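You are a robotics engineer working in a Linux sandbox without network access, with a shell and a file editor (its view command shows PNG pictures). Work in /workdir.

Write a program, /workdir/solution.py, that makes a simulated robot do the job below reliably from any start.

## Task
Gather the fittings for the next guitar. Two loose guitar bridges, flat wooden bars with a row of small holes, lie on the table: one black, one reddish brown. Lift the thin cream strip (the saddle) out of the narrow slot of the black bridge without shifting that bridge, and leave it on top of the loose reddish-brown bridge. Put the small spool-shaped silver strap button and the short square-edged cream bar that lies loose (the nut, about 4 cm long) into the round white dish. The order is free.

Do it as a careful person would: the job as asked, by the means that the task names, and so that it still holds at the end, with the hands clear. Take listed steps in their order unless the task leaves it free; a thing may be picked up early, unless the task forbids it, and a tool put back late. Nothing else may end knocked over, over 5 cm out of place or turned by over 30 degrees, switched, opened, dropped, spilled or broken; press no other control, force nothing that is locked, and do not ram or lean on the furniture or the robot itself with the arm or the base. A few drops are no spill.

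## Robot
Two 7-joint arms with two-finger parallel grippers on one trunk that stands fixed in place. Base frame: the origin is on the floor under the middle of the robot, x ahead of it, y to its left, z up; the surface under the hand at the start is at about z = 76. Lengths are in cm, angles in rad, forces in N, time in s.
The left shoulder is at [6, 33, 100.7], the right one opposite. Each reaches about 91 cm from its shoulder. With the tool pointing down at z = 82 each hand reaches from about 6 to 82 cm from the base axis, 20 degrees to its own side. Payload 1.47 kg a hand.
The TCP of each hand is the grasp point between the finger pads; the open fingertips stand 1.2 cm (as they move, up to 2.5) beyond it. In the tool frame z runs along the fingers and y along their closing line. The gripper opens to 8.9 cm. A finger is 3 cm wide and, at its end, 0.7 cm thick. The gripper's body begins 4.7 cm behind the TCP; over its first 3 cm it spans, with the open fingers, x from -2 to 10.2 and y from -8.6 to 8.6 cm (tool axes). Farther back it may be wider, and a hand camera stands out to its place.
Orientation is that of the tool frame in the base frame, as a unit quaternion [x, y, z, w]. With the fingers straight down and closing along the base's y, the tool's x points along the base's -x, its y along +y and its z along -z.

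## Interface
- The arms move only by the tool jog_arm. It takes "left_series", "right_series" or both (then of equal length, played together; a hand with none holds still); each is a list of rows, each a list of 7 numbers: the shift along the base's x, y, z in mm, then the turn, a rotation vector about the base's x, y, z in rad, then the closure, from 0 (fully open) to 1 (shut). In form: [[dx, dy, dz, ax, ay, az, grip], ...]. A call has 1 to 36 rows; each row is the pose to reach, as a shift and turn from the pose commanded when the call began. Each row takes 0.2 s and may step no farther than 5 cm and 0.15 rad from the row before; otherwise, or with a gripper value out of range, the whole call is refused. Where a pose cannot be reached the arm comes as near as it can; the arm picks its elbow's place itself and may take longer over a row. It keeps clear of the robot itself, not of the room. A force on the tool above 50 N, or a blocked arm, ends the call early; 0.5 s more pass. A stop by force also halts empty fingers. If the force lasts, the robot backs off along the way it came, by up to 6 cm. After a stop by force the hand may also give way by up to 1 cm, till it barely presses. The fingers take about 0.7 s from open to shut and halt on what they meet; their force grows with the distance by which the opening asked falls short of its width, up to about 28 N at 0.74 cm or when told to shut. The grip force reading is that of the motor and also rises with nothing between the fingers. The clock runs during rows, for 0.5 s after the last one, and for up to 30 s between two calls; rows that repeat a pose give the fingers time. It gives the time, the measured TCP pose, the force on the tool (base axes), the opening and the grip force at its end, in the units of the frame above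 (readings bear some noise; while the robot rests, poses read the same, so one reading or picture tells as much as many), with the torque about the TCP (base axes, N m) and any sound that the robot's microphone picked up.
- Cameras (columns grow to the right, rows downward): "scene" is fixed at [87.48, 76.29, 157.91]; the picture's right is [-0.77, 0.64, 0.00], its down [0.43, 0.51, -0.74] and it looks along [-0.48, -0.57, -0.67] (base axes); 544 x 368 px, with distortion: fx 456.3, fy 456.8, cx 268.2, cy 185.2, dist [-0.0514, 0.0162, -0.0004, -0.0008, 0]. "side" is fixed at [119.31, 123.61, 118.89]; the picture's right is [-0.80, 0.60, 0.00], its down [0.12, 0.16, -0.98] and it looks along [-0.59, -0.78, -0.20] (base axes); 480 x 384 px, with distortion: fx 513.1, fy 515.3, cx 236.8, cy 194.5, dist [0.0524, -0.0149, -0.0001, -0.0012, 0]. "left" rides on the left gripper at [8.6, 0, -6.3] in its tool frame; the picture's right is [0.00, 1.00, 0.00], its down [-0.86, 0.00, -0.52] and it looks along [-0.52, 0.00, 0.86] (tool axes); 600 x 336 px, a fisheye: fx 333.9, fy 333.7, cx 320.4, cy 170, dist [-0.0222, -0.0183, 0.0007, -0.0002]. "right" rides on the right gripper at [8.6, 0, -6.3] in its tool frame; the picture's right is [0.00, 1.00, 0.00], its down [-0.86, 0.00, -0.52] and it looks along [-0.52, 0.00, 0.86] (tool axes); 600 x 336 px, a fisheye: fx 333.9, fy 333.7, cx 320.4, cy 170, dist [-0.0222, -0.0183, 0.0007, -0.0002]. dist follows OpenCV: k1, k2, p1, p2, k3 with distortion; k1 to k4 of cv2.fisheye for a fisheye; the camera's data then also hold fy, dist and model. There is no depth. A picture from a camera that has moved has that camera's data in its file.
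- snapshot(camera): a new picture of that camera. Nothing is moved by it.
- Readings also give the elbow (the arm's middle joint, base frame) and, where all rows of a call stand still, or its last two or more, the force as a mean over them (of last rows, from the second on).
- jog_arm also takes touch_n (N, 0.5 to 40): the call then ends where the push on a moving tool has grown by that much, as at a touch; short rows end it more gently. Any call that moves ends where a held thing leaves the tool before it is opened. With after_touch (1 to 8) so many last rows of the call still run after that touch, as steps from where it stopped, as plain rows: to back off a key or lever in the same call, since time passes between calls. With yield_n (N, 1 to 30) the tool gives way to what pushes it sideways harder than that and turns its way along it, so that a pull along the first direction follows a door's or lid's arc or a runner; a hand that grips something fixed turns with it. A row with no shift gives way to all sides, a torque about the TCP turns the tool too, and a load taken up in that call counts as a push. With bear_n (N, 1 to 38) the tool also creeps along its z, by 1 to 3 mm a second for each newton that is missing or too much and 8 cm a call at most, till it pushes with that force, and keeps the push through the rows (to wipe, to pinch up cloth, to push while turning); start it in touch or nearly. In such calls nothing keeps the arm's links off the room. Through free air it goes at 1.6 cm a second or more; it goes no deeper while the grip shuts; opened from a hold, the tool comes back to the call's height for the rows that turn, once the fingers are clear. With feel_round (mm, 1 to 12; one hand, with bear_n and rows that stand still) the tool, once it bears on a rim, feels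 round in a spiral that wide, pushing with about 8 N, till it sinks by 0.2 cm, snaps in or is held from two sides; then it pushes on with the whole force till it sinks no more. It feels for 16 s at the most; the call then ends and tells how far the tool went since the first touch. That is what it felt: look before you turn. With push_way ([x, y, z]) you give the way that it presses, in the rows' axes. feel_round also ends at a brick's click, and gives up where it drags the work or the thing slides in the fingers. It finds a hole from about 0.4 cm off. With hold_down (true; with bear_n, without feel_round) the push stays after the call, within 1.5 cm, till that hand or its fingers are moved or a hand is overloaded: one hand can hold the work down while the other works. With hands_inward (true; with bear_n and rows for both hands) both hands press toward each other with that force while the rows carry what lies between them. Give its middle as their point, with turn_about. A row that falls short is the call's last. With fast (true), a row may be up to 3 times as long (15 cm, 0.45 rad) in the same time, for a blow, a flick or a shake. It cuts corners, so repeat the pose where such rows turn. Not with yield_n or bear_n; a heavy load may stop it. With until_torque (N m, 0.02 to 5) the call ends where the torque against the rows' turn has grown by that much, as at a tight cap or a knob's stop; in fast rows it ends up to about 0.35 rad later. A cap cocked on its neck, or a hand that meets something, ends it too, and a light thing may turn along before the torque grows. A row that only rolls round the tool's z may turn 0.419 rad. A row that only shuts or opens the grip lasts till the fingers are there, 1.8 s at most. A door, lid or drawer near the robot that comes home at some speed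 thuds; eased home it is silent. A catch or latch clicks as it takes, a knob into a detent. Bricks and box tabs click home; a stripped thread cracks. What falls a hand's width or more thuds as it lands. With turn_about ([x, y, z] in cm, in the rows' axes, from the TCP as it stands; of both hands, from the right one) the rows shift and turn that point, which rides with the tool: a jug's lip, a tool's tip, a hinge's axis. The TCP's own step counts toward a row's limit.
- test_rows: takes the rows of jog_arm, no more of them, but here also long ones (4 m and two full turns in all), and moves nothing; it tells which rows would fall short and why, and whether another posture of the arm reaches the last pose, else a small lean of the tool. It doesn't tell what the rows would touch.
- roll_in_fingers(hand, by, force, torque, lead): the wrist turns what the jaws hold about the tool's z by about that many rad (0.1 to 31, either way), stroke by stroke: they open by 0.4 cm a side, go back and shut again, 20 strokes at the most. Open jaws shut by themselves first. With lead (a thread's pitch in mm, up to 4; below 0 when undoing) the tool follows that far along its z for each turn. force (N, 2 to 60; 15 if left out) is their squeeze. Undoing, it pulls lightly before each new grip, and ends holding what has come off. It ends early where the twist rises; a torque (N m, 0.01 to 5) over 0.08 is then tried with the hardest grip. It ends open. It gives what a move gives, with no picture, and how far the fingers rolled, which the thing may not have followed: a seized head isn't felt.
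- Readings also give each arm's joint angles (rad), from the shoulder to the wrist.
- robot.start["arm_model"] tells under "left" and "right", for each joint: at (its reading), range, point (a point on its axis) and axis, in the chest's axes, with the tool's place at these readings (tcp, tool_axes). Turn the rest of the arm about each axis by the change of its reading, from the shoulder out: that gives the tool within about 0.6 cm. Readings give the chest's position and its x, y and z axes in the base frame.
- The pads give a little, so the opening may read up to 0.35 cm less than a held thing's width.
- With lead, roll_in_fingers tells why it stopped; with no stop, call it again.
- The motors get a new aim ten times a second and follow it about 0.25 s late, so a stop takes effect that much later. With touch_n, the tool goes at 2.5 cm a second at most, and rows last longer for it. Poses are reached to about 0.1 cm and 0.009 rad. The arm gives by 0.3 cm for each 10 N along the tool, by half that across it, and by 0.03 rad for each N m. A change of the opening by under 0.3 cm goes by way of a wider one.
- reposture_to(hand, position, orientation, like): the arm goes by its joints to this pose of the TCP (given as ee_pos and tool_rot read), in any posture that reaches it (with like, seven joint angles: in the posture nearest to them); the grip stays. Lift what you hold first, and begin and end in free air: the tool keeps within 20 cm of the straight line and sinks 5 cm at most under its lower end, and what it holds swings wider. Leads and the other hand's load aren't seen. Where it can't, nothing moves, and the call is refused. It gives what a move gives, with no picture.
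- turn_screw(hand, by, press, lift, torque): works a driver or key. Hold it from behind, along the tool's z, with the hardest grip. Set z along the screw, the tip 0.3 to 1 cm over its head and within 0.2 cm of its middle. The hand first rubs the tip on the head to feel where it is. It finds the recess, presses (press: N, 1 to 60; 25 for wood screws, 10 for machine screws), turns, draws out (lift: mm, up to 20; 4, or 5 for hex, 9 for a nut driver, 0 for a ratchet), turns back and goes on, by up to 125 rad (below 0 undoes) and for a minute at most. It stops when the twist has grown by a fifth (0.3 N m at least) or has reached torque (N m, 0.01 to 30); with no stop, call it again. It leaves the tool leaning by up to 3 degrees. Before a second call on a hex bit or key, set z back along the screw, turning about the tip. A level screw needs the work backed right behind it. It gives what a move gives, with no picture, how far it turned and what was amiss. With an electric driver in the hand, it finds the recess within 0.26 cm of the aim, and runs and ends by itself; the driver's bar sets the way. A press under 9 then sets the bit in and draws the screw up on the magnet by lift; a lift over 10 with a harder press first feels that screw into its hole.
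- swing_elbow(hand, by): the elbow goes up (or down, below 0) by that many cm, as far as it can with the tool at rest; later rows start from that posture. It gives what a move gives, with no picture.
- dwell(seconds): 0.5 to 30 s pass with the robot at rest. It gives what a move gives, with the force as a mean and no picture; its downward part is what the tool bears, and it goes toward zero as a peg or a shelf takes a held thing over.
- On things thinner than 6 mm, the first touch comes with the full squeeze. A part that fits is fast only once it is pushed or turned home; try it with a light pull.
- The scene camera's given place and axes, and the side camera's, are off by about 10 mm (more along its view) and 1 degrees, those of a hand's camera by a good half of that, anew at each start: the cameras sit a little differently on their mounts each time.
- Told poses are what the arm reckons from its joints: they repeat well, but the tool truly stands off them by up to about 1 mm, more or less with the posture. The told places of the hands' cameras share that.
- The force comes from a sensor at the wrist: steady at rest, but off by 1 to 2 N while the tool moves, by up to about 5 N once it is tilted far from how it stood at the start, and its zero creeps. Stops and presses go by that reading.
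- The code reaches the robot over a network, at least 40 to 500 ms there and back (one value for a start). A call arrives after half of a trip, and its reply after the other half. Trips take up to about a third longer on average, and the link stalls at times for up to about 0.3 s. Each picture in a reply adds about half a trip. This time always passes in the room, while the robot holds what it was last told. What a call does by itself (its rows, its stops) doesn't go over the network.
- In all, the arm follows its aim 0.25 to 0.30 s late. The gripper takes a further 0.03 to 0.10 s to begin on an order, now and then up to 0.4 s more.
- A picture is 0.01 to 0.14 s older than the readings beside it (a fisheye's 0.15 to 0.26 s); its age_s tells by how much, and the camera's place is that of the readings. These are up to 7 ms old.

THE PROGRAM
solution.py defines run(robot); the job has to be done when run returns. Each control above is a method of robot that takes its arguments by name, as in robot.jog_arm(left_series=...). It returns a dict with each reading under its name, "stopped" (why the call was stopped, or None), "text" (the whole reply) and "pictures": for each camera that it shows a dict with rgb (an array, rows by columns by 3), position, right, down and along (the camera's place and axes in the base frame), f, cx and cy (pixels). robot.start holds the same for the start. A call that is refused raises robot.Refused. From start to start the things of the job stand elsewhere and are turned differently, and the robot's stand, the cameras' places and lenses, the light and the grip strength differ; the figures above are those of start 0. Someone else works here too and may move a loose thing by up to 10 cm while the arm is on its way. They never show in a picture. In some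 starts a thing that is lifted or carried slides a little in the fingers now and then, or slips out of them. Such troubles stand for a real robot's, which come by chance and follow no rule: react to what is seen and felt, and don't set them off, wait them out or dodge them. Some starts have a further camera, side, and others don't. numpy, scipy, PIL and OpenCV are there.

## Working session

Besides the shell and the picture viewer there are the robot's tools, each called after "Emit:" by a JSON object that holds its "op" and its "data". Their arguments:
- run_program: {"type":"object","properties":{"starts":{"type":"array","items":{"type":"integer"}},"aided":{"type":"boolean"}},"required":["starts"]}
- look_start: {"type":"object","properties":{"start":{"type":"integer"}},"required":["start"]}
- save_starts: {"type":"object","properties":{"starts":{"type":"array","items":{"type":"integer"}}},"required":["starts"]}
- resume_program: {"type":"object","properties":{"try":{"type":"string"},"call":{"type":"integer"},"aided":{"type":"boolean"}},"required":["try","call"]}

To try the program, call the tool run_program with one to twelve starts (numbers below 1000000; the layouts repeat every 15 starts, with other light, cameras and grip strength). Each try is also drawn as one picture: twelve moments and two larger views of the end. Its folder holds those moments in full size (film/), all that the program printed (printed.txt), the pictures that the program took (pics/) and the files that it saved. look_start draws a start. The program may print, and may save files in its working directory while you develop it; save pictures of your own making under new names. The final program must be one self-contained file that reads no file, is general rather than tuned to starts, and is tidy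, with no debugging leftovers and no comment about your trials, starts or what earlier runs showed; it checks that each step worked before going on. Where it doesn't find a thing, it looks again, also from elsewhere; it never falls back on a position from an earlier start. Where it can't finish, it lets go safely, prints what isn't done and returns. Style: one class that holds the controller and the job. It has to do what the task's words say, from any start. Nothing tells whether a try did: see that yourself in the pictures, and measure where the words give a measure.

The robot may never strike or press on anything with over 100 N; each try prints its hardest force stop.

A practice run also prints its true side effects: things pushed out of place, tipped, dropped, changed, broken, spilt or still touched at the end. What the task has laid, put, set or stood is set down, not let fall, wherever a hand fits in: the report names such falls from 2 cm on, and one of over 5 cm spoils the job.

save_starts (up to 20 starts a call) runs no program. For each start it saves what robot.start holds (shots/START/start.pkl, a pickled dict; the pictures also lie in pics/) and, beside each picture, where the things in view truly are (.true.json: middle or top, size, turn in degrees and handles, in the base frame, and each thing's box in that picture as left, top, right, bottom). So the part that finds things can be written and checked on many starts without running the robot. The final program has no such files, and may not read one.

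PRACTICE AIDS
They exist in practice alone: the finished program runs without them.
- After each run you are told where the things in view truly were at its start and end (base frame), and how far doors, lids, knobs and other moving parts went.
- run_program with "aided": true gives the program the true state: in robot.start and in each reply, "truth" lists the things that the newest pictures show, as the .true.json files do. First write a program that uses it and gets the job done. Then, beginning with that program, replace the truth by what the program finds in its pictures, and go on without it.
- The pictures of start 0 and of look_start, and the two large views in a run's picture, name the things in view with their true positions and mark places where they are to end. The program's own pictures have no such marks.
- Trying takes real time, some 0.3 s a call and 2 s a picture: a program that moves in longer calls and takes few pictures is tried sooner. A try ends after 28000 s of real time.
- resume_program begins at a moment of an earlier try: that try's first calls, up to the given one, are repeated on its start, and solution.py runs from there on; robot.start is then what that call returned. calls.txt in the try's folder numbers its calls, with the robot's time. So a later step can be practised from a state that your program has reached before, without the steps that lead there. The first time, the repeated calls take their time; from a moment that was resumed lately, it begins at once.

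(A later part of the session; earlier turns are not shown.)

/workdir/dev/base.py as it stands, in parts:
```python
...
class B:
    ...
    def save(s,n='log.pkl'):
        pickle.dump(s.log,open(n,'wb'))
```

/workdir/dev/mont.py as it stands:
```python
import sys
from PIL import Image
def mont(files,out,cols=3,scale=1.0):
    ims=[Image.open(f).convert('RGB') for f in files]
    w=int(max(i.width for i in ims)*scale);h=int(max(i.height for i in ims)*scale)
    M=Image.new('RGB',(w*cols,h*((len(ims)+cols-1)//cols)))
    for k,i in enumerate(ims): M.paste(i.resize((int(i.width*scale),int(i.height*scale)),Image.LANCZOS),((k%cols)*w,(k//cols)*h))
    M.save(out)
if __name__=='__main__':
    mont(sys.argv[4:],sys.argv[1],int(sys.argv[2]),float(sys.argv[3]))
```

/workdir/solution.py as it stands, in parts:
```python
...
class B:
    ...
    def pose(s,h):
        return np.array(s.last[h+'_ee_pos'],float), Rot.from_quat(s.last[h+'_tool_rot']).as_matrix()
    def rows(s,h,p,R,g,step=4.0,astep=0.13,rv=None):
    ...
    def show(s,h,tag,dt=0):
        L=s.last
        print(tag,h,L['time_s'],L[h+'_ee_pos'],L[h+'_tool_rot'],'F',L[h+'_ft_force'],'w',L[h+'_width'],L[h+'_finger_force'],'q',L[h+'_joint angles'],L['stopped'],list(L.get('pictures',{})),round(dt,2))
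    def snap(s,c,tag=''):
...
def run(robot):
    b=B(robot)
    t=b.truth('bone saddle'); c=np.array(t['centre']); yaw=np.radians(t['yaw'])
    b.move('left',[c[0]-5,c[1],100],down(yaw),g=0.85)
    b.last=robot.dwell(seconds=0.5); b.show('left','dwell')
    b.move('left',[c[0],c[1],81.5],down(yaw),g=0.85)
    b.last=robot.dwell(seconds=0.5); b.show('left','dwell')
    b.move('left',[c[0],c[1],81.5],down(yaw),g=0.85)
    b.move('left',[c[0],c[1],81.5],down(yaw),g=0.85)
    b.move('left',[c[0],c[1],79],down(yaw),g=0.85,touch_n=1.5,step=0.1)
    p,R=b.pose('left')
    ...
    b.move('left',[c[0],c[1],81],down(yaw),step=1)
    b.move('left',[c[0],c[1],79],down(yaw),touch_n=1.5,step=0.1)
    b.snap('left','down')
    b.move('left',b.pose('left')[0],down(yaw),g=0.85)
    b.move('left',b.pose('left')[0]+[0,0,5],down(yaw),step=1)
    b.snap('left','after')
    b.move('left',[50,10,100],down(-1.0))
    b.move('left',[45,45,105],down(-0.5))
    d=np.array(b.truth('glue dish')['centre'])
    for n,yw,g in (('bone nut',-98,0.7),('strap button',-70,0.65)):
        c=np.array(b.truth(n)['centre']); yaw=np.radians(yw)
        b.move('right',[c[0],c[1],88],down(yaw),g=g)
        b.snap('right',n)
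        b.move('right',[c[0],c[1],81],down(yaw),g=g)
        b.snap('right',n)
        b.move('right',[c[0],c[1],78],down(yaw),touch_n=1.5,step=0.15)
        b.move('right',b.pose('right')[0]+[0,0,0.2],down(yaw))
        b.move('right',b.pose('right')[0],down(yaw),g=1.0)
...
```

```bash
cd /workdir; R=runs/003_start0; grep -v '^snap' $R/printed.txt | head -32 | sed -e 's/ q \[.*\] \(None\|stopped\)/ \1/' | cut -c1-125; ls $R/pics/*.png | tr '\n' ' '; python3 dev/mont.py pics/m.png 4 0.75 $(ls $R/pics/*.png | tail -n +5 | sed -n '2p;4,7p;8,10p;11p;13,20p')
```

```text
move left 3.5 [69.24, 20.3, 100.04] [0.285, 0.959, -0.001, 0.001] F [0.2, 0.2, 0.1] w 1.33 0.0 None [] 3.28
dwell left 5.0 [69.17, 20.26, 100.0] [0.284, 0.959, -0.001, 0.0] F [0.1, -0.2, 0.0] w 1.33 0.1 None [] 0
move left 7.7 [74.32, 20.42, 81.56] [0.284, 0.959, -0.001, 0.001] F [0.1, 0.1, 0.0] w 1.33 0.1 None [] 2.65
dwell left 9.2 [74.32, 20.41, 81.56] [0.284, 0.959, -0.001, 0.001] F [-0.1, 0.0, 0.0] w 1.33 0.0 None [] 0
move left 11.2 [74.16, 20.25, 81.47] [0.284, 0.959, -0.001, 0.001] F [-0.1, -0.1, 0.3] w 1.33 0.1 None [] 1.76
move left 12.4 [74.22, 20.32, 81.45] [0.284, 0.959, 0.005, -0.002] F [0.1, 0.0, 0.1] w 1.33 0.0 None [] 1.14
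move left 17.7 [74.14, 20.26, 79.63] [0.285, 0.959, 0.002, -0.001] F [0.0, 0.1, 0.4] w 1.33 0.1 stopped in row 21 (left hand)
move left 18.9 [74.14, 20.25, 79.64] [0.285, 0.959, -0.004, 0.001] F [0.0, 0.0, 0.3] w 1.33 0.0 None [] 3.33
move left 20.8 [74.14, 20.28, 79.66] [0.285, 0.959, 0.002, -0.001] F [0.0, -0.1, 0.5] w 0.29 24.3 None [] 3.47
move left 23.6 [74.15, 20.29, 79.9] [0.281, 0.96, 0.0, 0.003] F [0.1, -0.1, 0.1] w 0.29 24.5 None [] 3.38
move left 25.6 [74.15, 20.3, 80.17] [0.285, 0.959, -0.002, -0.003] F [0.3, 0.0, 0.3] w 0.29 24.0 None [] 3.75
move left 27.6 [74.13, 20.29, 80.33] [0.285, 0.959, 0.002, -0.002] F [0.3, -0.1, 0.1] w 0.29 24.9 None [] 2.62
move left 30.5 [74.17, 20.27, 83.4] [0.285, 0.959, 0.0, 0.002] F [0.4, -0.1, -0.1] w 0.29 24.9 None [] 3.15
move right 33.9 [34.99, -45.03, 105.0] [0.479, 0.878, 0.003, 0.0] F [-0.2, 0.1, 0.0] w 2.66 0.1 None [] 4.45
move left 36.8 [66.01, 5.01, 86.04] [0.434, 0.901, -0.001, 0.002] F [0.1, 0.0, 0.0] w 0.29 24.9 None [] 4.78
move left 40.1 [52.43, -10.67, 83.93] [0.579, 0.815, 0.0, 0.0] F [0.2, 0.4, 0.2] w 0.29 24.8 None [] 4.99
move left 42.4 [52.31, -10.75, 81.01] [0.584, 0.812, -0.001, -0.001] F [-0.1, 0.1, 0.2] w 0.29 24.9 None [] 2.7
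move left 46.2 [52.34, -10.71, 79.88] [0.579, 0.815, -0.001, 0.0] F [0.1, -0.1, 0.5] w 0.29 24.8 stopped in row 14 (left hand
move left 48.7 [52.34, -10.73, 79.9] [0.579, 0.815, 0.004, -0.001] F [0.3, -0.2, 0.0] w 1.3 0.1 None [] 2.98
move left 50.7 [52.36, -10.71, 84.86] [0.583, 0.813, -0.001, -0.002] F [0.1, 0.0, 0.0] w 1.3 0.0 None [] 2.8
move left 54.0 [50.06, 10.01, 100.03] [0.479, 0.878, -0.001, 0.003] F [0.2, 0.1, 0.1] w 1.3 0.1 None [] 2.68
move left 57.6 [45.06, 44.95, 104.97] [0.247, 0.969, 0.001, 0.0] F [0.1, 0.1, 0.2] w 1.3 0.2 None [] 3.96
move right 60.0 [43.48, -24.64, 87.99] [0.754, 0.657, -0.003, 0.001] F [0.0, 0.2, -0.2] w 2.66 0.2 None [] 2.48
move right 62.1 [43.49, -24.57, 80.97] [0.754, 0.657, 0.002, -0.002] F [0.1, -0.3, -0.4] w 2.66 0.0 None [] 1.63
move right 67.7 [43.53, -24.59, 78.54] [0.756, 0.654, 0.003, -0.002] F [0.4, -0.1, 0.3] w 2.66 0.0 stopped in row 19 (right h
move right 68.9 [43.51, -24.59, 78.73] [0.753, 0.657, 0.0, 0.004] F [0.1, 0.0, -0.4] w 2.66 0.1 None [] 1.82
move right 70.6 [43.53, -24.6, 78.73] [0.756, 0.654, -0.001, -0.001] F [-0.1, -0.1, -0.5] w 0.94 27.9 None [] 1.94
move right 72.6 [43.48, -24.63, 83.71] [0.754, 0.657, 0.0, 0.0] F [-0.4, -0.1, -0.6] w 0.86 28.1 None [] 2.9
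move right 77.1 [63.21, -5.97, 84.0] [0.607, 0.795, -0.002, -0.002] F [-0.4, -0.2, -0.1] w 0.86 27.6 None [] 5.86
move right 83.0 [63.21, -5.97, 79.51] [0.604, 0.797, -0.002, 0.002] F [0.1, -0.1, 0.0] w 0.86 27.9 stopped in row 21 (right h
move right 84.7 [63.21, -5.99, 79.51] [0.604, 0.797, 0.003, -0.002] F [0.1, -0.4, -0.1] w 1.51 0.1 None [] 3.31
move right 88.0 [63.24, -5.97, 87.52] [0.606, 0.795, 0.002, 0.002] F [-0.1, -0.2, -0.5] w 1.51 0.1 None [] 3.15
runs/003_start0/pics/000_left.png runs/003_start0/pics/000_right.png runs/003_start0/pics/000_scene.png runs/003_start0/pics/000_side.png runs/003_start0/pics/011_left.png runs/003_start0/pics/013_left.png runs/003_start0/pics/018_left.png runs/003_start0/pics/021_left.png runs/003_start0/pics/026_left.png runs/003_start0/pics/030_left.png runs/003_start0/pics/034_left.png runs/003_start0/pics/040_right.png runs/003_start0/pics/042_right.png runs/003_start0/pics/048_right.png runs/003_start0/pics/051_right.png runs/003_start0/pics/055_right.png runs/003_start0/pics/058_right.png runs/003_start0/pics/060_right.png runs/003_start0/pics/063_right.png runs/003_start0/pics/069_right.png runs/003_start0/pics/072_right.png runs/003_start0/pics/076_right.png runs/003_start0/pics/078_right.png 
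```

View /workdir/pics/m.png

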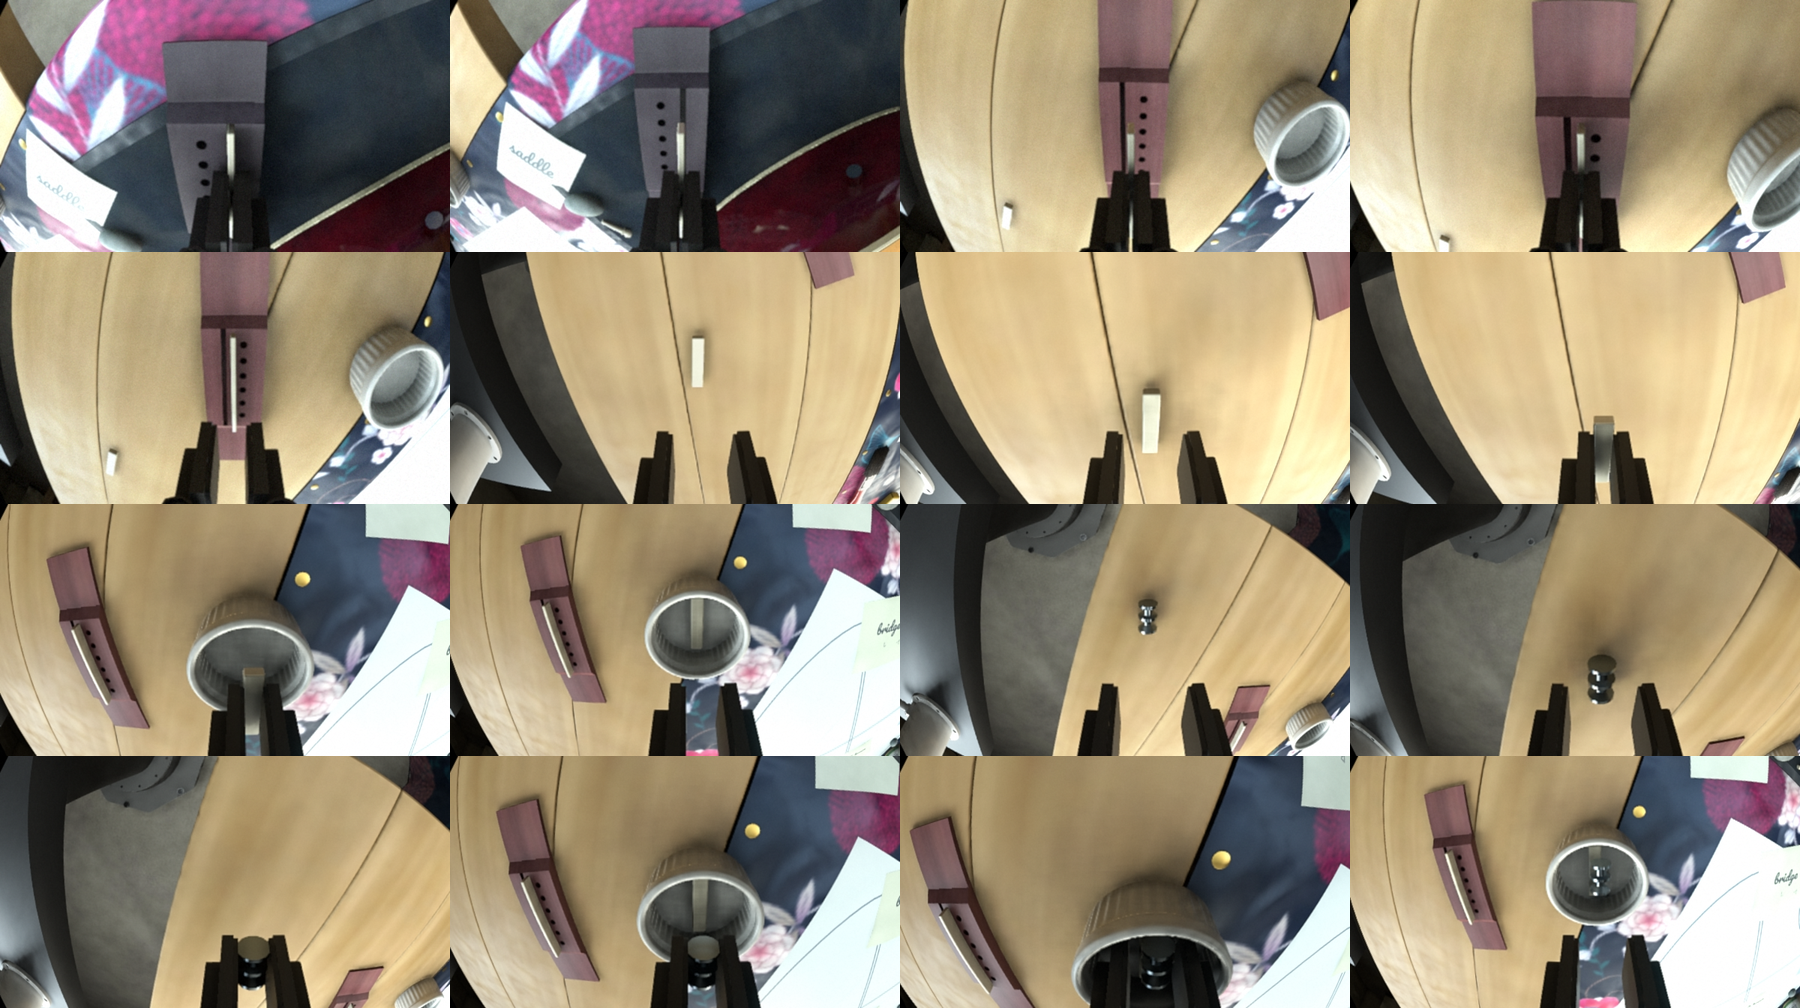

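```bash
cd /workdir; cat > dev/t1.py <<'E'
import pickle,numpy as np,cv2
from scipy.spatial.transform import Rotation as Rot
L=pickle.load(open('runs/003_start0/log.pkl','rb'))
def cam(p): return np.array(p['position']),np.c_[p['right'],p['down'],p['along']]
for i,(tag,c,r) in enumerate(L[:4]):
    p=r['pictures'][c]; print(tag,cam(p)[0],cam(p)[1].T.round(4).tolist(),p['age_s'])
a=L[0][2]['pictures']['left'];b=L[1][2]['pictures']['left']
ga,gb=[cv2.cvtColor(x['rgb'],cv2.COLOR_RGB2GRAY) for x in (a,b)]
pts=cv2.goodFeaturesToTrack(ga,30,0.05,20)
q,st,e=cv2.calcOpticalFlowPyrLK(ga,gb,pts,None)
def ray(p,uv):
    K=np.array([[p['f'],0,p['cx']],[0,p['fy'],p['cy']],[0,0,1]])
    n=cv2.fisheye.undistortPoints(uv.reshape(-1,1,2).astype(float),K,np.array(p['dist'])).reshape(-1,2)
    return np.c_[n,np.ones(len(n))]@cam(p)[1].T
def hit(p,uv,z):
    d=ray(p,uv);o=cam(p)[0];return o+d*((z-o[2])/d[:,2])[:,None]
A=hit(a,pts,76.1);Bq=hit(b,q,76.1)
for k in range(12): print(pts[k,0],(q-pts)[k,0].round(2),(Bq-A)[k,:2].round(3))
E
python3 dev/t1.py
python3 - <<'E'
from PIL import Image
R='/workdir/runs/003_start0/pics/'
ims=[('040_right',(270,80,390,200)),('042_right',(275,165,395,285)),('060_right',(270,95,390,215)),('063_right',(275,180,395,300)),('042_right',(230,216,440,336)),('034_left',(230,90,400,260)),('011_left',(230,130,400,336)),('078_right',(250,80,410,240))]
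M=Image.new('RGB',(1600,800))
for k,(n,b) in enumerate(ims):
    i=Image.open(R+n+'.png').crop(b); s=400/max(i.size); M.paste(i.resize((int(i.width*s),int(i.height*s)),Image.BICUBIC),((k%4)*400,(k//4)*400))
M.save('/workdir/pics/m.png')
E
```

```text
pre [66.92 24.93 86.01] [[0.5471, 0.837, -0.0069], [0.7163, -0.4639, 0.5212], [0.4331, -0.2901, -0.8535]] 0.23
shut [66.94 24.88 86.1 ] [[0.5471, 0.8371, 0.0034], [0.7163, -0.4703, 0.5155], [0.4331, -0.2796, -0.8569]] 0.217
lift [66.91 24.86 86.83] [[0.5477, 0.8367, 0.0021], [0.7171, -0.4706, 0.5141], [0.4311, -0.28, -0.8577]] 0.233
lift [66.89 24.91 89.82] [[0.5477, 0.8366, 0.0015], [0.7136, -0.4681, 0.5211], [0.4367, -0.2844, -0.8534]] 0.226
[381. 321.] [-17.91  10.42] [ 0.446 -1.262]
[156. 255.] [-1.38  1.24] [ 0.01  -0.001]
[137. 299.] [-1.35  1.52] [-0.     0.015]
[311. 316.] [ -0.45 102.36] [ 17.369 -11.897]
[ 37. 171.] [-1.23  1.49] [0.023 0.023]
[310. 179.] [0.14 0.24] [0.054 0.054]
[ 39. 304.] [-1.45  2.67] [ 0.03  -0.071]
[107. 206.] [-1.34  0.89] [-0.001  0.026]
[  7. 251.] [-1.21  2.81] [ 0.064 -0.031]
[ 16. 282.] [-1.22  2.89] [ 0.063 -0.049]
[62. 92.] [-1.31  1.51] [ 0.017 -0.013]
[ 34. 145.] [-1.56  1.29] [0.001 0.   ]
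```

View /workdir/pics/m.png

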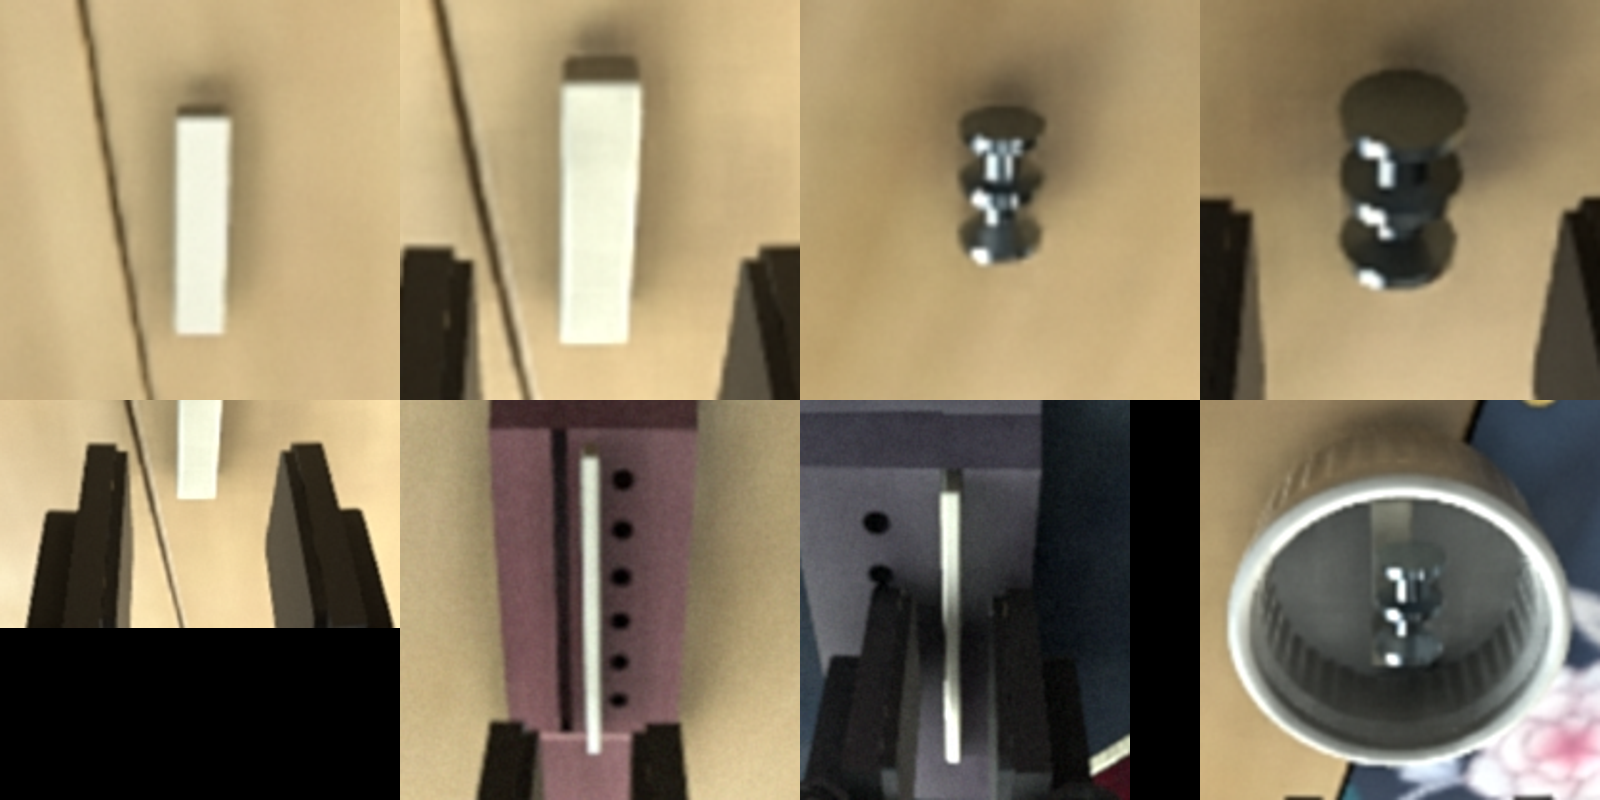

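```bash
cd /workdir && cat > dev/e3.py <<'E'
import pickle, time
import numpy as np
from scipy.spatial.transform import Rotation as Rot
TIP=2.5
def wrap(a): return (a+np.pi)%(2*np.pi)-np.pi
def ax(a): return np.array([np.cos(a),np.sin(a)])
class Lost(Exception): pass
class J:
    def __init__(s,robot):
        s.r=robot; s.now=robot.start; s.log=[]; s.T={}
        s.sh={h:np.array(robot.start['arm_model'][h]['point'][0][:2]) for h in('left','right')}
        s.sign={'left':1,'right':-1}
        s.aim={h:s.meas(h) for h in s.sh}; s.grip={h:0.0 for h in s.sh}
        s.note(robot.start)
        for h in s.sh: s.log.append(dict(tag='start',hand=h,pic=robot.start['pictures'][h],truth=dict(s.T),width=s.now[h+'_width'],tcp=s.now[h+'_ee_pos']))
    def note(s,r):
        for t in r.get('truth',[]):
            o=s.T.get(t['name'])
            if t['name'] in('bone saddle','bone nut','strap button','glue dish','rosewood bridge','ebony bridge'):
                if o and np.linalg.norm(np.subtract(o['centre'],t['centre']))>0.25: print('   TRUTH',s.now['time_s'],t['name'],o['centre'],o['yaw'],'->',t['centre'],t['yaw'],t['tilt'])
                s.T[t['name']]=t
    def meas(s,h):
        R=Rot.from_quat(s.now[h+'_tool_rot']).as_matrix()
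        return np.r_[s.now[h+'_ee_pos'],np.arctan2(-R[1,0],-R[0,0])]
    def rows(s,h,P):
        d=np.array(P)-s.aim[h]
        return [[10*a[0],10*a[1],10*a[2],0.,0.,a[3],s.grip[h]] for a in d.tolist()]
    def jog(s,h,P,**kw):
        for k in range(0,len(P),36):
            Q=np.array(P[k:k+36]); a0=s.aim[h]
            s.now=s.r.jog_arm(**{h+'_series':s.rows(h,Q)},**kw)
            m=s.meas(h); aim=Q[-1].copy()
            if s.now['stopped']:
                Z=np.r_[[a0],Q]; t=np.linspace(0,len(Z)-1,50*len(Z)); Z=np.array([np.interp(t,np.arange(len(Z)),Z[:,i]) for i in range(4)]).T
                e=Z-m; e[:,3]=10*wrap(e[:,3]); aim=Z[np.argmin((e**2).sum(1))]
            if np.linalg.norm(aim[:3]-m[:3])>0.4 or abs(wrap(aim[3]-m[3]))>0.04:
                print('   OFF',aim.round(2),m.round(2),s.now['text'][-300:]); m[3]=aim[3]+wrap(m[3]-aim[3]); aim=m
            s.aim[h]=aim
            if s.now['stopped']:
                if 'as much as was asked' not in s.now['stopped']: print('   STOP',s.now['time_s'],m.round(2),s.now[h+'_width'],s.now['stopped'])
                return s.now['stopped']
    def go(s,h,*W,speed=3.0):
        P=[];a=s.aim[h]
        for w in W:
            w=np.array(w,float); n=int(max(2,np.ceil(np.linalg.norm((w-a)[:3])/speed),np.ceil(abs(w[3]-a[3])/0.09)))
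            P+=[a+(w-a)*(1-np.cos(np.pi*k/n))/2 for k in range(1,n+1)]; a=w
        return s.jog(h,P)
    def az(s,h,p): d=np.array(p[:2])-s.sh[h]; return np.arctan2(d[1],d[0])
    def turn(s,h,p,yaws,via=()):
        a=s.aim[h]; phi=s.sign[h]*s.now[h+'_joint angles'][6]-(s.az(h,p)-s.az(h,a))
        C=[]
        for y in yaws:
            for k in(-1,0,1):
                d=wrap(y-a[3])+2*np.pi*k
                if abs(phi+d)<3.4: C.append((abs(d)*0.3+3*max(0,abs(phi+d)-2.3),a[3]+d,phi+d))
        for c,y,f in sorted(C):
            r=s.r.test_rows(**{h+'_series':s.rows(h,list(via)+[np.r_[p,y]])})
            if 'every row' in r['text']: return y
            print('   TEST',h,np.round(p,1),round(y,2),round(f,2),r['text'])
        return sorted(C)[0][1]
    def snap(s,h,tag):
        r=s.r.snapshot(camera=h); s.note(r)
        s.log.append(dict(tag=tag,hand=h,pic=r['pictures'][h],truth=dict(s.T),width=s.now[h+'_width'],tcp=s.now[h+'_ee_pos']))
    def true(s,n): t=s.T[n]; return np.r_[t['centre'],np.radians(t['yaw'])]
    def open(s,h,w): s.grip[h]=float(np.clip(1-w/8.9,0,1))
    def touch(s,h,z):
        a=s.aim[h]; n=int(np.ceil((a[2]-z)/0.12))
        s.jog(h,[np.r_[a[:2],a[2]+(z-a[2])*k/n,a[3]] for k in range(1,n+1)],touch_n=2.0)
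    def pick(s,h,n,w,lift):
        for i in range(4):
            t=s.true(n); ys=[t[3],t[3]+np.pi]
            if n=='bone saddle' and t[0]>66 and t[1]>8: ys=[min(ys,key=lambda y:abs(wrap(y)))]
            s.open(h,w); z=t[2]+10.5
            y=s.turn(h,np.r_[t[:2],z],ys); a=s.aim[h]
            s.go(h,np.r_[a[:2],max(a[2],z),a[3]],np.r_[t[:2],max(a[2],z),y],np.r_[t[:2],z,y]); s.snap(h,'look '+n)
            if np.linalg.norm(s.true(n)-t)>0.3: continue
            s.go(h,np.r_[t[:2],t[2]+TIP+2.5,y]); s.snap(h,'hover '+n)
            if np.linalg.norm(s.true(n)-t)>0.3: continue
            s.go(h,np.r_[t[:2],t[2]+TIP+0.6,y],speed=1); s.touch(h,76+TIP-0.3)
            print('touch',n,s.now[h+'_ee_pos'],s.now[h+'_joint angles'])
            s.jog(h,[s.aim[h]+[0,0,lift,0]]); s.grip[h]=1.0; s.jog(h,[s.aim[h]])
            w0=s.now[h+'_width']; ff=s.now[h+'_finger_force']
            st=s.go(h,s.aim[h]+[0,0,0.8,0],speed=0.2) or s.go(h,np.r_[t[:2],76+TIP+(4.8 if 'saddle' in n else 4.4),y],speed=1)
            s.snap(h,'held '+n); print('held',n,s.now['time_s'],w0,ff,s.now[h+'_width'])
            if s.now[h+'_width']>0.15: return
    def put(s,h,n,tn,off):
        for i in range(3):
            t=s.true(tn); a=s.aim[h]; via=[]
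            if 'saddle' in n and a[0]>66 and a[1]>8: via=[np.r_[a[0]-2,a[1]-17,a[2],a[3]-0.6]]
            ys=[t[3],t[3]+np.pi] if 'saddle' in n else ([s.dy,s.dy+np.pi] if hasattr(s,'dy') else [a[3]+s.az(h,t)-s.az(h,a)])
            y=s.turn(h,np.r_[t[:2],a[2]],ys,via)
            if 'nut' in n: s.dy=y
            st=s.go(h,*via,np.r_[t[:2],a[2],y],speed=1.5); s.snap(h,'over '+n)
            print('over',n,s.now['time_s'],s.now[h+'_width'],s.now[h+'_ee_pos'],s.T[n]['centre'],s.T[n]['yaw'],s.T[n]['tilt'],s.now[h+'_joint angles'])
            if s.now[h+'_width']<0.15: raise Lost()
            if np.linalg.norm(s.true(tn)-t)<0.3: break
        p=t[:2]+off*ax(getattr(s,'dy',0)+np.pi/2)
        s.go(h,np.r_[p,a[2],y]); s.go(h,np.r_[p,76+TIP+2.4,y],speed=1); s.touch(h,76+TIP)
        print('set',n,s.now[h+'_ee_pos'],s.now[h+'_width'])
        s.open(h,s.now[h+'_width']+0.6); s.jog(h,[s.aim[h]])
        s.go(h,s.aim[h]+[0,0,4,0],speed=0.7); s.go(h,s.aim[h]+[0,0,5,0]); s.snap(h,'done '+n)
    def survey(s,h,W):
        for x,y,z,yaw in W:
            s.go(h,np.r_[x,y,z,s.turn(h,[x,y,z],[yaw])]); s.snap(h,'survey')
    def park(s,h):
        a=s.aim[h]; p=np.r_[s.sh[h]+[32,(1 if h=='left' else -1)*18],104]
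        s.go(h,np.r_[a[:2],max(a[2],96),a[3]],np.r_[p,a[3]+s.az(h,p)-s.az(h,a)])
    def job(s):
        s.park('left')
        s.open('right',3)
        s.survey('right',[(36,-14,104,-0.3),(54,-4,100,-1.3),(60,-18,96,-2.4)])
        for n,w,off in(('bone nut',2.5,-0.6),('strap button',3.1,0.5)):
            for i in range(3):
                try: s.pick('right',n,w,0.1); s.put('right',n,'glue dish',off); break
                except Lost: s.go('right',s.aim['right']+[0,0,8,0]); s.snap('right','lost '+n)
        s.park('right')
        s.open('left',1.3)
        s.survey('left',[(52,6,102,-2.6),(64,20,100,-1.6),(64,20,100,-0.6)])
        for i in range(3):
            try: s.pick('left','bone saddle',1.4,0.04); s.put('left','bone saddle','rosewood bridge',0); break
            except Lost: s.go('left',s.aim['left']+[0,0,8,0]); s.snap('left','lost saddle')
        s.park('left')
def run(robot):
    j=J(robot)
    try: j.job()
    finally: pickle.dump(j.log,open('log.pkl','wb'))
E
cp dev/e3.py solution.py
```

```text
(no output)
```

Emit:
{"op": "run_program", "data": {"starts": [1,14,4], "aided": true}}

```text
start 1: the program ran to its end; ended at 116 s after 88 calls; force stops 0; side effects: none; picture: runs/004_start1/film.png
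truly, at the start (base frame, cm): bone saddle middle [69.2, 10.3, 77.1], turned -33.0 degrees; rosewood bridge middle [35.8, -19.1, 76.4], turned -112.0 degrees; strap button middle [38.4, -2.6, 76.7], turned 70.0 degrees; glue dish middle [46.1, -25.8, 77.7], turned 178.0 degrees; bone nut middle [32.1, -0.5, 76.3], turned 138.0 degrees; ebony bridge middle [68.9, 9.7, 76.7], turned -33.0 degrees; paper note middle [64.8, -1.7, 76.2], its own corners [[62.8, -7.1, 76.0], [69.9, -4.2, 76.1], [66.7, 3.6, 76.3], [59.6, 0.8, 76.0]], 100% lying open; pebble middle [70.1, -0.3, 76.9], turned 50.0 degrees; bridge pin middle [74.0, -0.3, 76.6], turned 25.0 degrees; pebble middle [76.8, 1.9, 76.9], turned 0.0 degrees; bridge pin middle [79.8, 1.2, 76.6], turned 12.0 degrees
truly, at the end (base frame, cm): bone saddle middle [35.8, -19.0, 77.3], turned -112.0 degrees; rosewood bridge middle [35.8, -19.1, 76.4], turned -112.0 degrees; strap button middle [45.5, -25.9, 77.5], turned 98.0 degrees; glue dish middle [45.9, -25.8, 77.7], turned 179.0 degrees; bone nut middle [46.8, -25.8, 77.1], turned 98.0 degrees; ebony bridge middle [68.9, 9.8, 76.7], turned -33.0 degrees; notebook cover middle [64.0, 52.9, 77.0], turned to -0.0 degrees (shut 0.0, open 170.0); black notebook middle [64.0, 52.9, 76.5], turned 8.0 degrees; glue brush middle [63.5, -59.0, 76.8], turned 92.0 degrees
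truly, parts that move: notebook cover turns from 0 (shut) to 170 (open) degrees: -0 at the start, -0 to -0 on the way, -0 at the end
touch bone nut [32.13, -0.49, 78.52] [2.251, 0.759, -1.358, 2.36, 1.025, 0.904, 0.913]
   TRUTH 26.9 bone nut [32.1, -0.5, 76.3] 138.0 -> [32.1, -0.6, 80.6] 138.0 0
held bone nut 26.9 0.91 28.4 0.87
   TRUTH 31.6 bone nut [32.1, -0.6, 80.6] 138.0 -> [46.1, -25.8, 80.6] 97.0 0
over bone nut 31.6 0.87 [46.09, -25.8, 82.9] [46.1, -25.8, 80.6] 97.0 0 [1.682, 0.696, -1.545, 2.386, 0.892, 0.969, 0.976]
set bone nut [46.68, -25.75, 79.4] 0.87
   TRUTH 41.2 bone nut [46.1, -25.8, 80.6] 97.0 -> [46.7, -25.8, 77.1] 97.0 0
touch strap button [38.44, -2.57, 78.48] [2.066, 1.016, -1.41, 2.238, 1.196, 1.124, 1.876]
   TRUTH 55.0 strap button [38.4, -2.6, 76.7] 70.0 -> [38.4, -2.7, 81.1] 70.0 1
held strap button 55.0 1.48 27.6 1.48
   TRUTH 59.1 strap button [38.4, -2.7, 81.1] 70.0 -> [46.1, -25.8, 81.1] 97.0 1
over strap button 59.1 1.48 [46.13, -25.8, 82.88] [46.1, -25.8, 81.1] 97.0 1 [1.681, 0.766, -1.56, 2.379, 0.951, 1.018, 0.935]
set strap button [45.63, -25.87, 79.93] 1.48
   TRUTH 68.0 strap button [46.1, -25.8, 81.1] 97.0 -> [45.5, -25.9, 77.5] 98.0 23
touch bone saddle [69.21, 10.26, 79.65] [0.323, 0.894, 0.035, 1.208, -0.031, 1.04, 2.918]
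   TRUTH 96.2 bone saddle [69.2, 10.3, 77.1] -33.0 -> [69.2, 10.3, 80.7] -33.0 2
held bone saddle 96.2 0.27 24.7 0.27
   TEST left [ 35.8 -19.1  83.3] 4.33 2.25 left hand would fall short: row 1 (row 1: the arm is stretched; short by 1.8 cm and 0.052 rad; another posture of the arm reaches the last pose)
   TEST left [ 35.8 -19.1  83.3] 1.19 -0.89 left hand would fall short: row 1 (row 1: the arm is stretched; short by 1.8 cm and 0.052 rad; another posture of the arm reaches the last pose)
   OFF [ 35.8  -19.1   83.3    4.33] [67.25 -5.14 83.28 -1.12] h: 2.05
right_finger_force: 0.1
right_joint angles: [1.478, 0.672, -2.276, 2.175, 0.497, 1.461, 1.159]
right_elbow: [11.4, -17.8, 125.69]
left joints allow a turn about the tool's z of: [5.76, -0.524]
chest position: [0.0, -0.0, 100.72]
chest axes: [[1.0, 0.0, 0.0], [0.0, 1.0, 0.0], [0.0, 0.0, 1.0]]
   TRUTH 98.9 bone saddle [69.2, 10.3, 80.7] -33.0 -> [67.2, -5.1, 80.7] -64.0 2
over bone saddle 98.9 0.27 [67.25, -5.14, 83.28] [67.2, -5.1, 80.7] -64.0 2 [0.538, 1.265, 0.087, 0.431, -0.08, 1.443, 2.592]
set bone saddle [35.79, -19.05, 79.94] 0.27
   TRUTH 109.6 bone saddle [67.2, -5.1, 80.7] -64.0 -> [35.8, -19.0, 77.3] -112.0 0

start 14: the program ran to its end; ended at 110 s after 87 calls; force stops 0; side effects: none; picture: runs/004_start14/film.png
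truly, at the start (base frame, cm): bone saddle middle [69.2, 15.3, 77.1], turned -33.0 degrees; rosewood bridge middle [53.3, -20.2, 76.4], turned -146.0 degrees; strap button middle [45.5, -0.6, 76.7], turned -109.0 degrees; glue dish middle [30.5, -24.9, 77.7], turned 55.0 degrees; bone nut middle [40.3, -30.1, 76.3], turned -110.0 degrees; ebony bridge middle [68.9, 14.7, 76.7], turned -33.0 degrees; paper note middle [64.8, 3.3, 76.2], its own corners [[62.8, -2.1, 76.0], [69.9, 0.8, 76.1], [66.7, 8.6, 76.3], [59.6, 5.8, 76.0]], 100% lying open; pebble middle [70.1, 4.7, 76.9], turned 50.0 degrees; bridge pin middle [74.0, 4.7, 76.6], turned 25.0 degrees; pebble middle [76.8, 6.9, 76.9], turned 0.0 degrees; bridge pin middle [79.8, 6.2, 76.6], turned 12.0 degrees
truly, at the end (base frame, cm): bone saddle middle [53.3, -20.2, 77.3], turned -146.0 degrees; rosewood bridge middle [53.3, -20.2, 76.4], turned -146.0 degrees; strap button middle [30.9, -24.9, 77.5], turned -99.0 degrees; glue dish middle [30.7, -24.9, 77.7], turned 54.0 degrees; bone nut middle [29.3, -24.8, 77.1], turned -94.0 degrees; ebony bridge middle [68.9, 14.7, 76.7], turned -33.0 degrees; paper note middle [64.8, 3.3, 76.2], its own corners [[62.8, -2.1, 76.0], [69.9, 0.8, 76.1], [66.7, 8.6, 76.3], [59.6, 5.8, 76.0]], 100% lying open; paper note middle [79.0, -7.0, 76.1], its own corners [[76.9, -13.2, 76.0], [85.3, -8.7, 76.1], [81.1, -0.8, 76.0], [72.7, -5.2, 76.1]], 100% lying open; pebble middle [70.1, 4.7, 76.9], turned 50.0 degrees; bridge pin middle [74.0, 4.7, 76.6], turned 25.0 degrees; glue brush middle [63.5, -54.0, 76.8], turned 92.0 degrees; top bracing plan middle [87.9, -25.2, 76.0], its own corners [[67.1, -46.3, 76.0], [108.1, -46.8, 76.0], [108.7, -4.2, 76.0], [67.6, -3.7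, 76.0]], 100% lying open; pebble middle [76.8, 6.9, 76.9], turned 0.0 degrees; bridge pin middle [79.8, 6.2, 76.6], turned 12.0 degrees; paper note middle [88.4, -6.7, 76.1], its own corners [[90.0, -11.9, 76.0], [93.5, -5.2, 76.0], [86.8, -1.6, 76.0], [83.3, -8.3, 76.0]], 100% lying open; pebble middle [89.8, -4.4, 76.8], turned 10.0 degrees
truly, parts that move: notebook cover turns from 0 (shut) to 170 (open) degrees: -0 at the start, -0 to -0 on the way, -0 at the end
touch bone nut [40.34, -30.18, 78.53] [1.522, -0.276, -1.524, 2.674, -0.548, 0.55, -0.744]
   TRUTH 25.2 bone nut [40.3, -30.1, 76.3] -110.0 -> [40.4, -30.1, 80.6] -110.0 0
held bone nut 25.2 0.92 27.8 0.88
   TRUTH 27.6 bone nut [40.4, -30.1, 80.6] -110.0 -> [30.4, -25.0, 80.6] -96.0 0
over bone nut 27.6 0.88 [30.45, -24.96, 82.92] [30.4, -25.0, 80.6] -96.0 0 [1.073, -0.723, -0.885, 2.913, -0.724, 0.881, -0.614]
set bone nut [29.95, -24.84, 79.44] 0.88
   TRUTH 37.1 bone nut [30.4, -25.0, 80.6] -96.0 -> [29.9, -24.8, 77.1] -97.0 0
touch strap button [45.48, -0.62, 78.53] [1.361, 0.525, -0.705, 2.056, 0.506, 0.737, -0.904]
   TRUTH 51.0 strap button [45.5, -0.6, 76.7] -109.0 -> [45.5, -0.6, 81.0] -109.0 1
held strap button 51.0 1.47 27.8 1.47
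   TRUTH 55.8 strap button [45.5, -0.6, 81.0] -109.0 -> [30.4, -24.8, 81.0] -96.0 1
over strap button 55.8 1.47 [30.46, -24.89, 82.88] [30.4, -24.8, 81.0] -96.0 1 [1.044, -0.688, -0.845, 2.913, -0.682, 0.859, -0.639]
set strap button [31.02, -24.99, 79.93] 1.47
   TRUTH 64.4 strap button [30.4, -24.8, 81.0] -96.0 -> [30.9, -24.9, 77.5] -99.0 23
   TRUTH 64.4 bone nut [29.9, -24.8, 77.1] -97.0 -> [29.3, -24.8, 77.1] -94.0 0
touch bone saddle [69.19, 15.3, 79.65] [0.042, 0.86, 0.339, 1.314, -0.297, 1.018, 2.986]
   TRUTH 92.0 bone saddle [69.2, 15.3, 77.1] -33.0 -> [69.2, 15.3, 80.7] -33.0 2
held bone saddle 92.0 0.29 25.0 0.29
   TRUTH 98.3 bone saddle [69.2, 15.3, 80.7] -33.0 -> [53.3, -20.2, 80.7] -146.0 1
over bone saddle 98.3 0.29 [53.29, -20.19, 83.26] [53.3, -20.2, 80.7] -146.0 1 [0.635, 1.162, 0.583, 0.712, -0.543, 1.368, 1.602]
set bone saddle [53.28, -20.24, 79.89] 0.29
   TRUTH 107.5 bone saddle [53.3, -20.2, 80.7] -146.0 -> [53.3, -20.2, 77.3] -146.0 0
   OFF [ 38.    51.   104.     5.09] [ 53.11 -20.04  90.59  -2.55] .05
right_finger_force: 0.0
right_joint angles: [0.752, -0.763, -0.913, 2.164, -0.578, 1.517, -0.599]
right_elbow: [-4.2, -48.3, 124.11]
left joints allow a turn about the tool's z of: [4.538, -1.571]
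chest position: [-0.0, -0.0, 100.7]
chest axes: [[1.0, 0.0, 0.0], [0.0, 1.0, 0.0], [0.0, 0.0, 1.0]]

start 4: the program ran to its end; ended at 117 s after 87 calls; force stops 0; side effects: none; picture: runs/004_start4/film.png
truly, at the start (base frame, cm): bone saddle middle [74.2, 20.3, 77.1], turned -33.0 degrees; rosewood bridge middle [55.0, 9.9, 76.4], turned -180.0 degrees; strap button middle [61.4, -14.9, 76.7], turned -126.0 degrees; glue dish middle [54.4, 2.3, 77.7], turned -15.0 degrees; bone nut middle [46.7, -30.9, 76.3], turned 49.0 degrees; ebony bridge middle [73.9, 19.7, 76.7], turned -33.0 degrees; notebook cover middle [69.0, 62.9, 77.0], turned to -0.0 degrees (shut 0.0, open 170.0); black notebook middle [69.0, 62.9, 76.5], turned 8.0 degrees
truly, at the end (base frame, cm): bone saddle middle [55.0, 9.8, 77.3], turned -180.0 degrees; rosewood bridge middle [55.0, 9.9, 76.4], turned -180.0 degrees; strap button middle [54.5, 1.9, 77.5], turned -101.0 degrees; glue dish middle [54.2, 2.3, 77.7], turned -15.0 degrees; bone nut middle [53.3, 2.4, 77.1], turned 81.0 degrees; ebony bridge middle [73.8, 19.7, 76.7], turned -33.0 degrees; glue brush middle [68.5, -49.0, 76.8], turned 92.0 degrees; notebook cover middle [69.0, 62.9, 77.0], turned to -0.0 degrees (shut 0.0, open 170.0)
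truly, parts that move: notebook cover turns from 0 (shut) to 170 (open) degrees: -0 at the start, -0 to -0 on the way, -0 at the end
touch bone nut [46.74, -30.94, 78.53] [0.75, 0.187, -0.679, 2.468, 0.225, 0.545, -0.97]
   TRUTH 23.9 bone nut [46.7, -30.9, 76.3] 49.0 -> [46.7, -30.9, 80.6] 49.0 0
held bone nut 23.9 0.92 21.9 0.89
   TRUTH 29.3 bone nut [46.7, -30.9, 80.6] 49.0 -> [54.4, 2.3, 80.6] 82.0 0
over bone nut 29.3 0.89 [54.41, 2.28, 82.91] [54.4, 2.3, 80.6] 82.0 0 [0.908, 0.609, -0.339, 1.641, 0.237, 0.935, -0.949]
set bone nut [53.81, 2.37, 79.41] 0.89
   TRUTH 39.0 glue dish [54.4, 2.3, 77.7] -15.0 -> [54.1, 2.3, 77.7] -15.0 0
   TRUTH 39.0 bone nut [54.4, 2.3, 80.6] 82.0 -> [53.6, 2.4, 77.1] 82.0 0
touch strap button [61.45, -14.91, 78.48] [0.714, 0.665, -0.468, 1.733, 0.384, 0.838, -0.869]
   TRUTH 52.6 strap button [61.4, -14.9, 76.7] -126.0 -> [61.4, -14.9, 81.1] -126.0 1
held strap button 52.6 1.49 22.2 1.49
   TRUTH 56.1 strap button [61.4, -14.9, 81.1] -126.0 -> [54.1, 2.4, 81.0] -98.0 1
over strap button 56.1 1.49 [54.09, 2.36, 82.86] [54.1, 2.4, 81.0] -98.0 1 [0.916, 0.604, -0.342, 1.651, 0.239, 0.93, -0.944]
set strap button [54.59, 2.27, 79.91] 1.49
   TRUTH 65.0 strap button [54.1, 2.4, 81.0] -98.0 -> [54.5, 1.9, 77.5] -101.0 23
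   TRUTH 65.0 bone nut [53.6, 2.4, 77.1] 82.0 -> [53.3, 2.4, 77.1] 81.0 0
   OFF [74.2  20.3  87.6  -0.58] [72.79 20.27 99.95 -0.58] .05
right_finger_force: 0.0
right_joint angles: [0.422, -0.553, -0.738, 2.192, -0.368, 1.391, -0.463]
right_elbow: [-3.59, -41.2, 127.7]
left joints allow a turn about the tool's z of: [5.934, -0.349]
chest position: [0.0, 0.01, 100.71]
chest axes: [[1.0, 0.0, 0.0], [0.0, 1.0, 0.0], [0.0, 0.0, 1.0]]
touch bone saddle [74.17, 20.3, 79.65] [0.243, 1.002, -0.106, 1.018, 0.098, 1.126, 2.707]
   TRUTH 95.4 bone saddle [74.2, 20.3, 77.1] -33.0 -> [74.2, 20.3, 80.7] -33.0 3
held bone saddle 95.4 0.27 18.7 0.27
   OFF [55.    9.9  83.3  -3.14] [72.15  4.16 83.34 -1.15] .05
right_finger_force: 0.0
right_joint angles: [0.422, -0.553, -0.738, 2.192, -0.368, 1.391, -0.463]
right_elbow: [-3.59, -41.2, 127.7]
left joints allow a turn about the tool's z of: [5.585, -0.698]
chest position: [0.0, 0.01, 100.71]
chest axes: [[1.0, 0.0, 0.0], [0.0, 1.0, 0.0], [0.0, 0.0, 1.0]]
   TRUTH 98.6 bone saddle [74.2, 20.3, 80.7] -33.0 -> [72.1, 4.1, 80.8] -66.0 2
over bone saddle 98.6 0.27 [72.15, 4.16, 83.34] [72.1, 4.1, 80.8] -66.0 2 [0.415, 1.272, -0.023, 0.415, 0.021, 1.45, 2.402]
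set bone saddle [55.0, 9.92, 79.92] 0.27
   TRUTH 112.3 bone saddle [72.1, 4.1, 80.8] -66.0 -> [55.0, 9.8, 77.3] -180.0 0
```

```bash
cd /workdir && python3 - <<'E'
s=open('dev/e3.py').read()
s=s.replace("TIP=2.5\n","TIP=2.5\n_f=open('dev.txt','w')\n_p=print\ndef print(*a): _p(*a,file=_f,flush=True)\n")
s=s.replace("""            w=np.array(w,float); n=""","""            w=s.clamp(h,w); n=""")
s=s.replace("""    def az(s,h,p)""","""    def clamp(s,h,w):
        w=np.array(w,float); d=w[:2]-s.sh[h]; r=7.6+np.sqrt(64.3**2-(w[2]+24.7-100.7)**2)
        w[:2]=s.sh[h]+d*min(1,r/np.linalg.norm(d)); return w
    def az(s,h,p)""")
s=s.replace("via=[np.r_[a[0]-2,a[1]-17,a[2],a[3]-0.6]]","via=[s.clamp(h,np.r_[a[0]-3,a[1]-15,a[2],a[3]-0.6])]")
s=s.replace("s.now['text'][-300:]","s.now['text'][-100:].replace('\\n',' '),s.now.keys()")
open('dev/e3.py','w').write(s)
E
cp dev/e3.py solution.py
```

```text
(no output)
```

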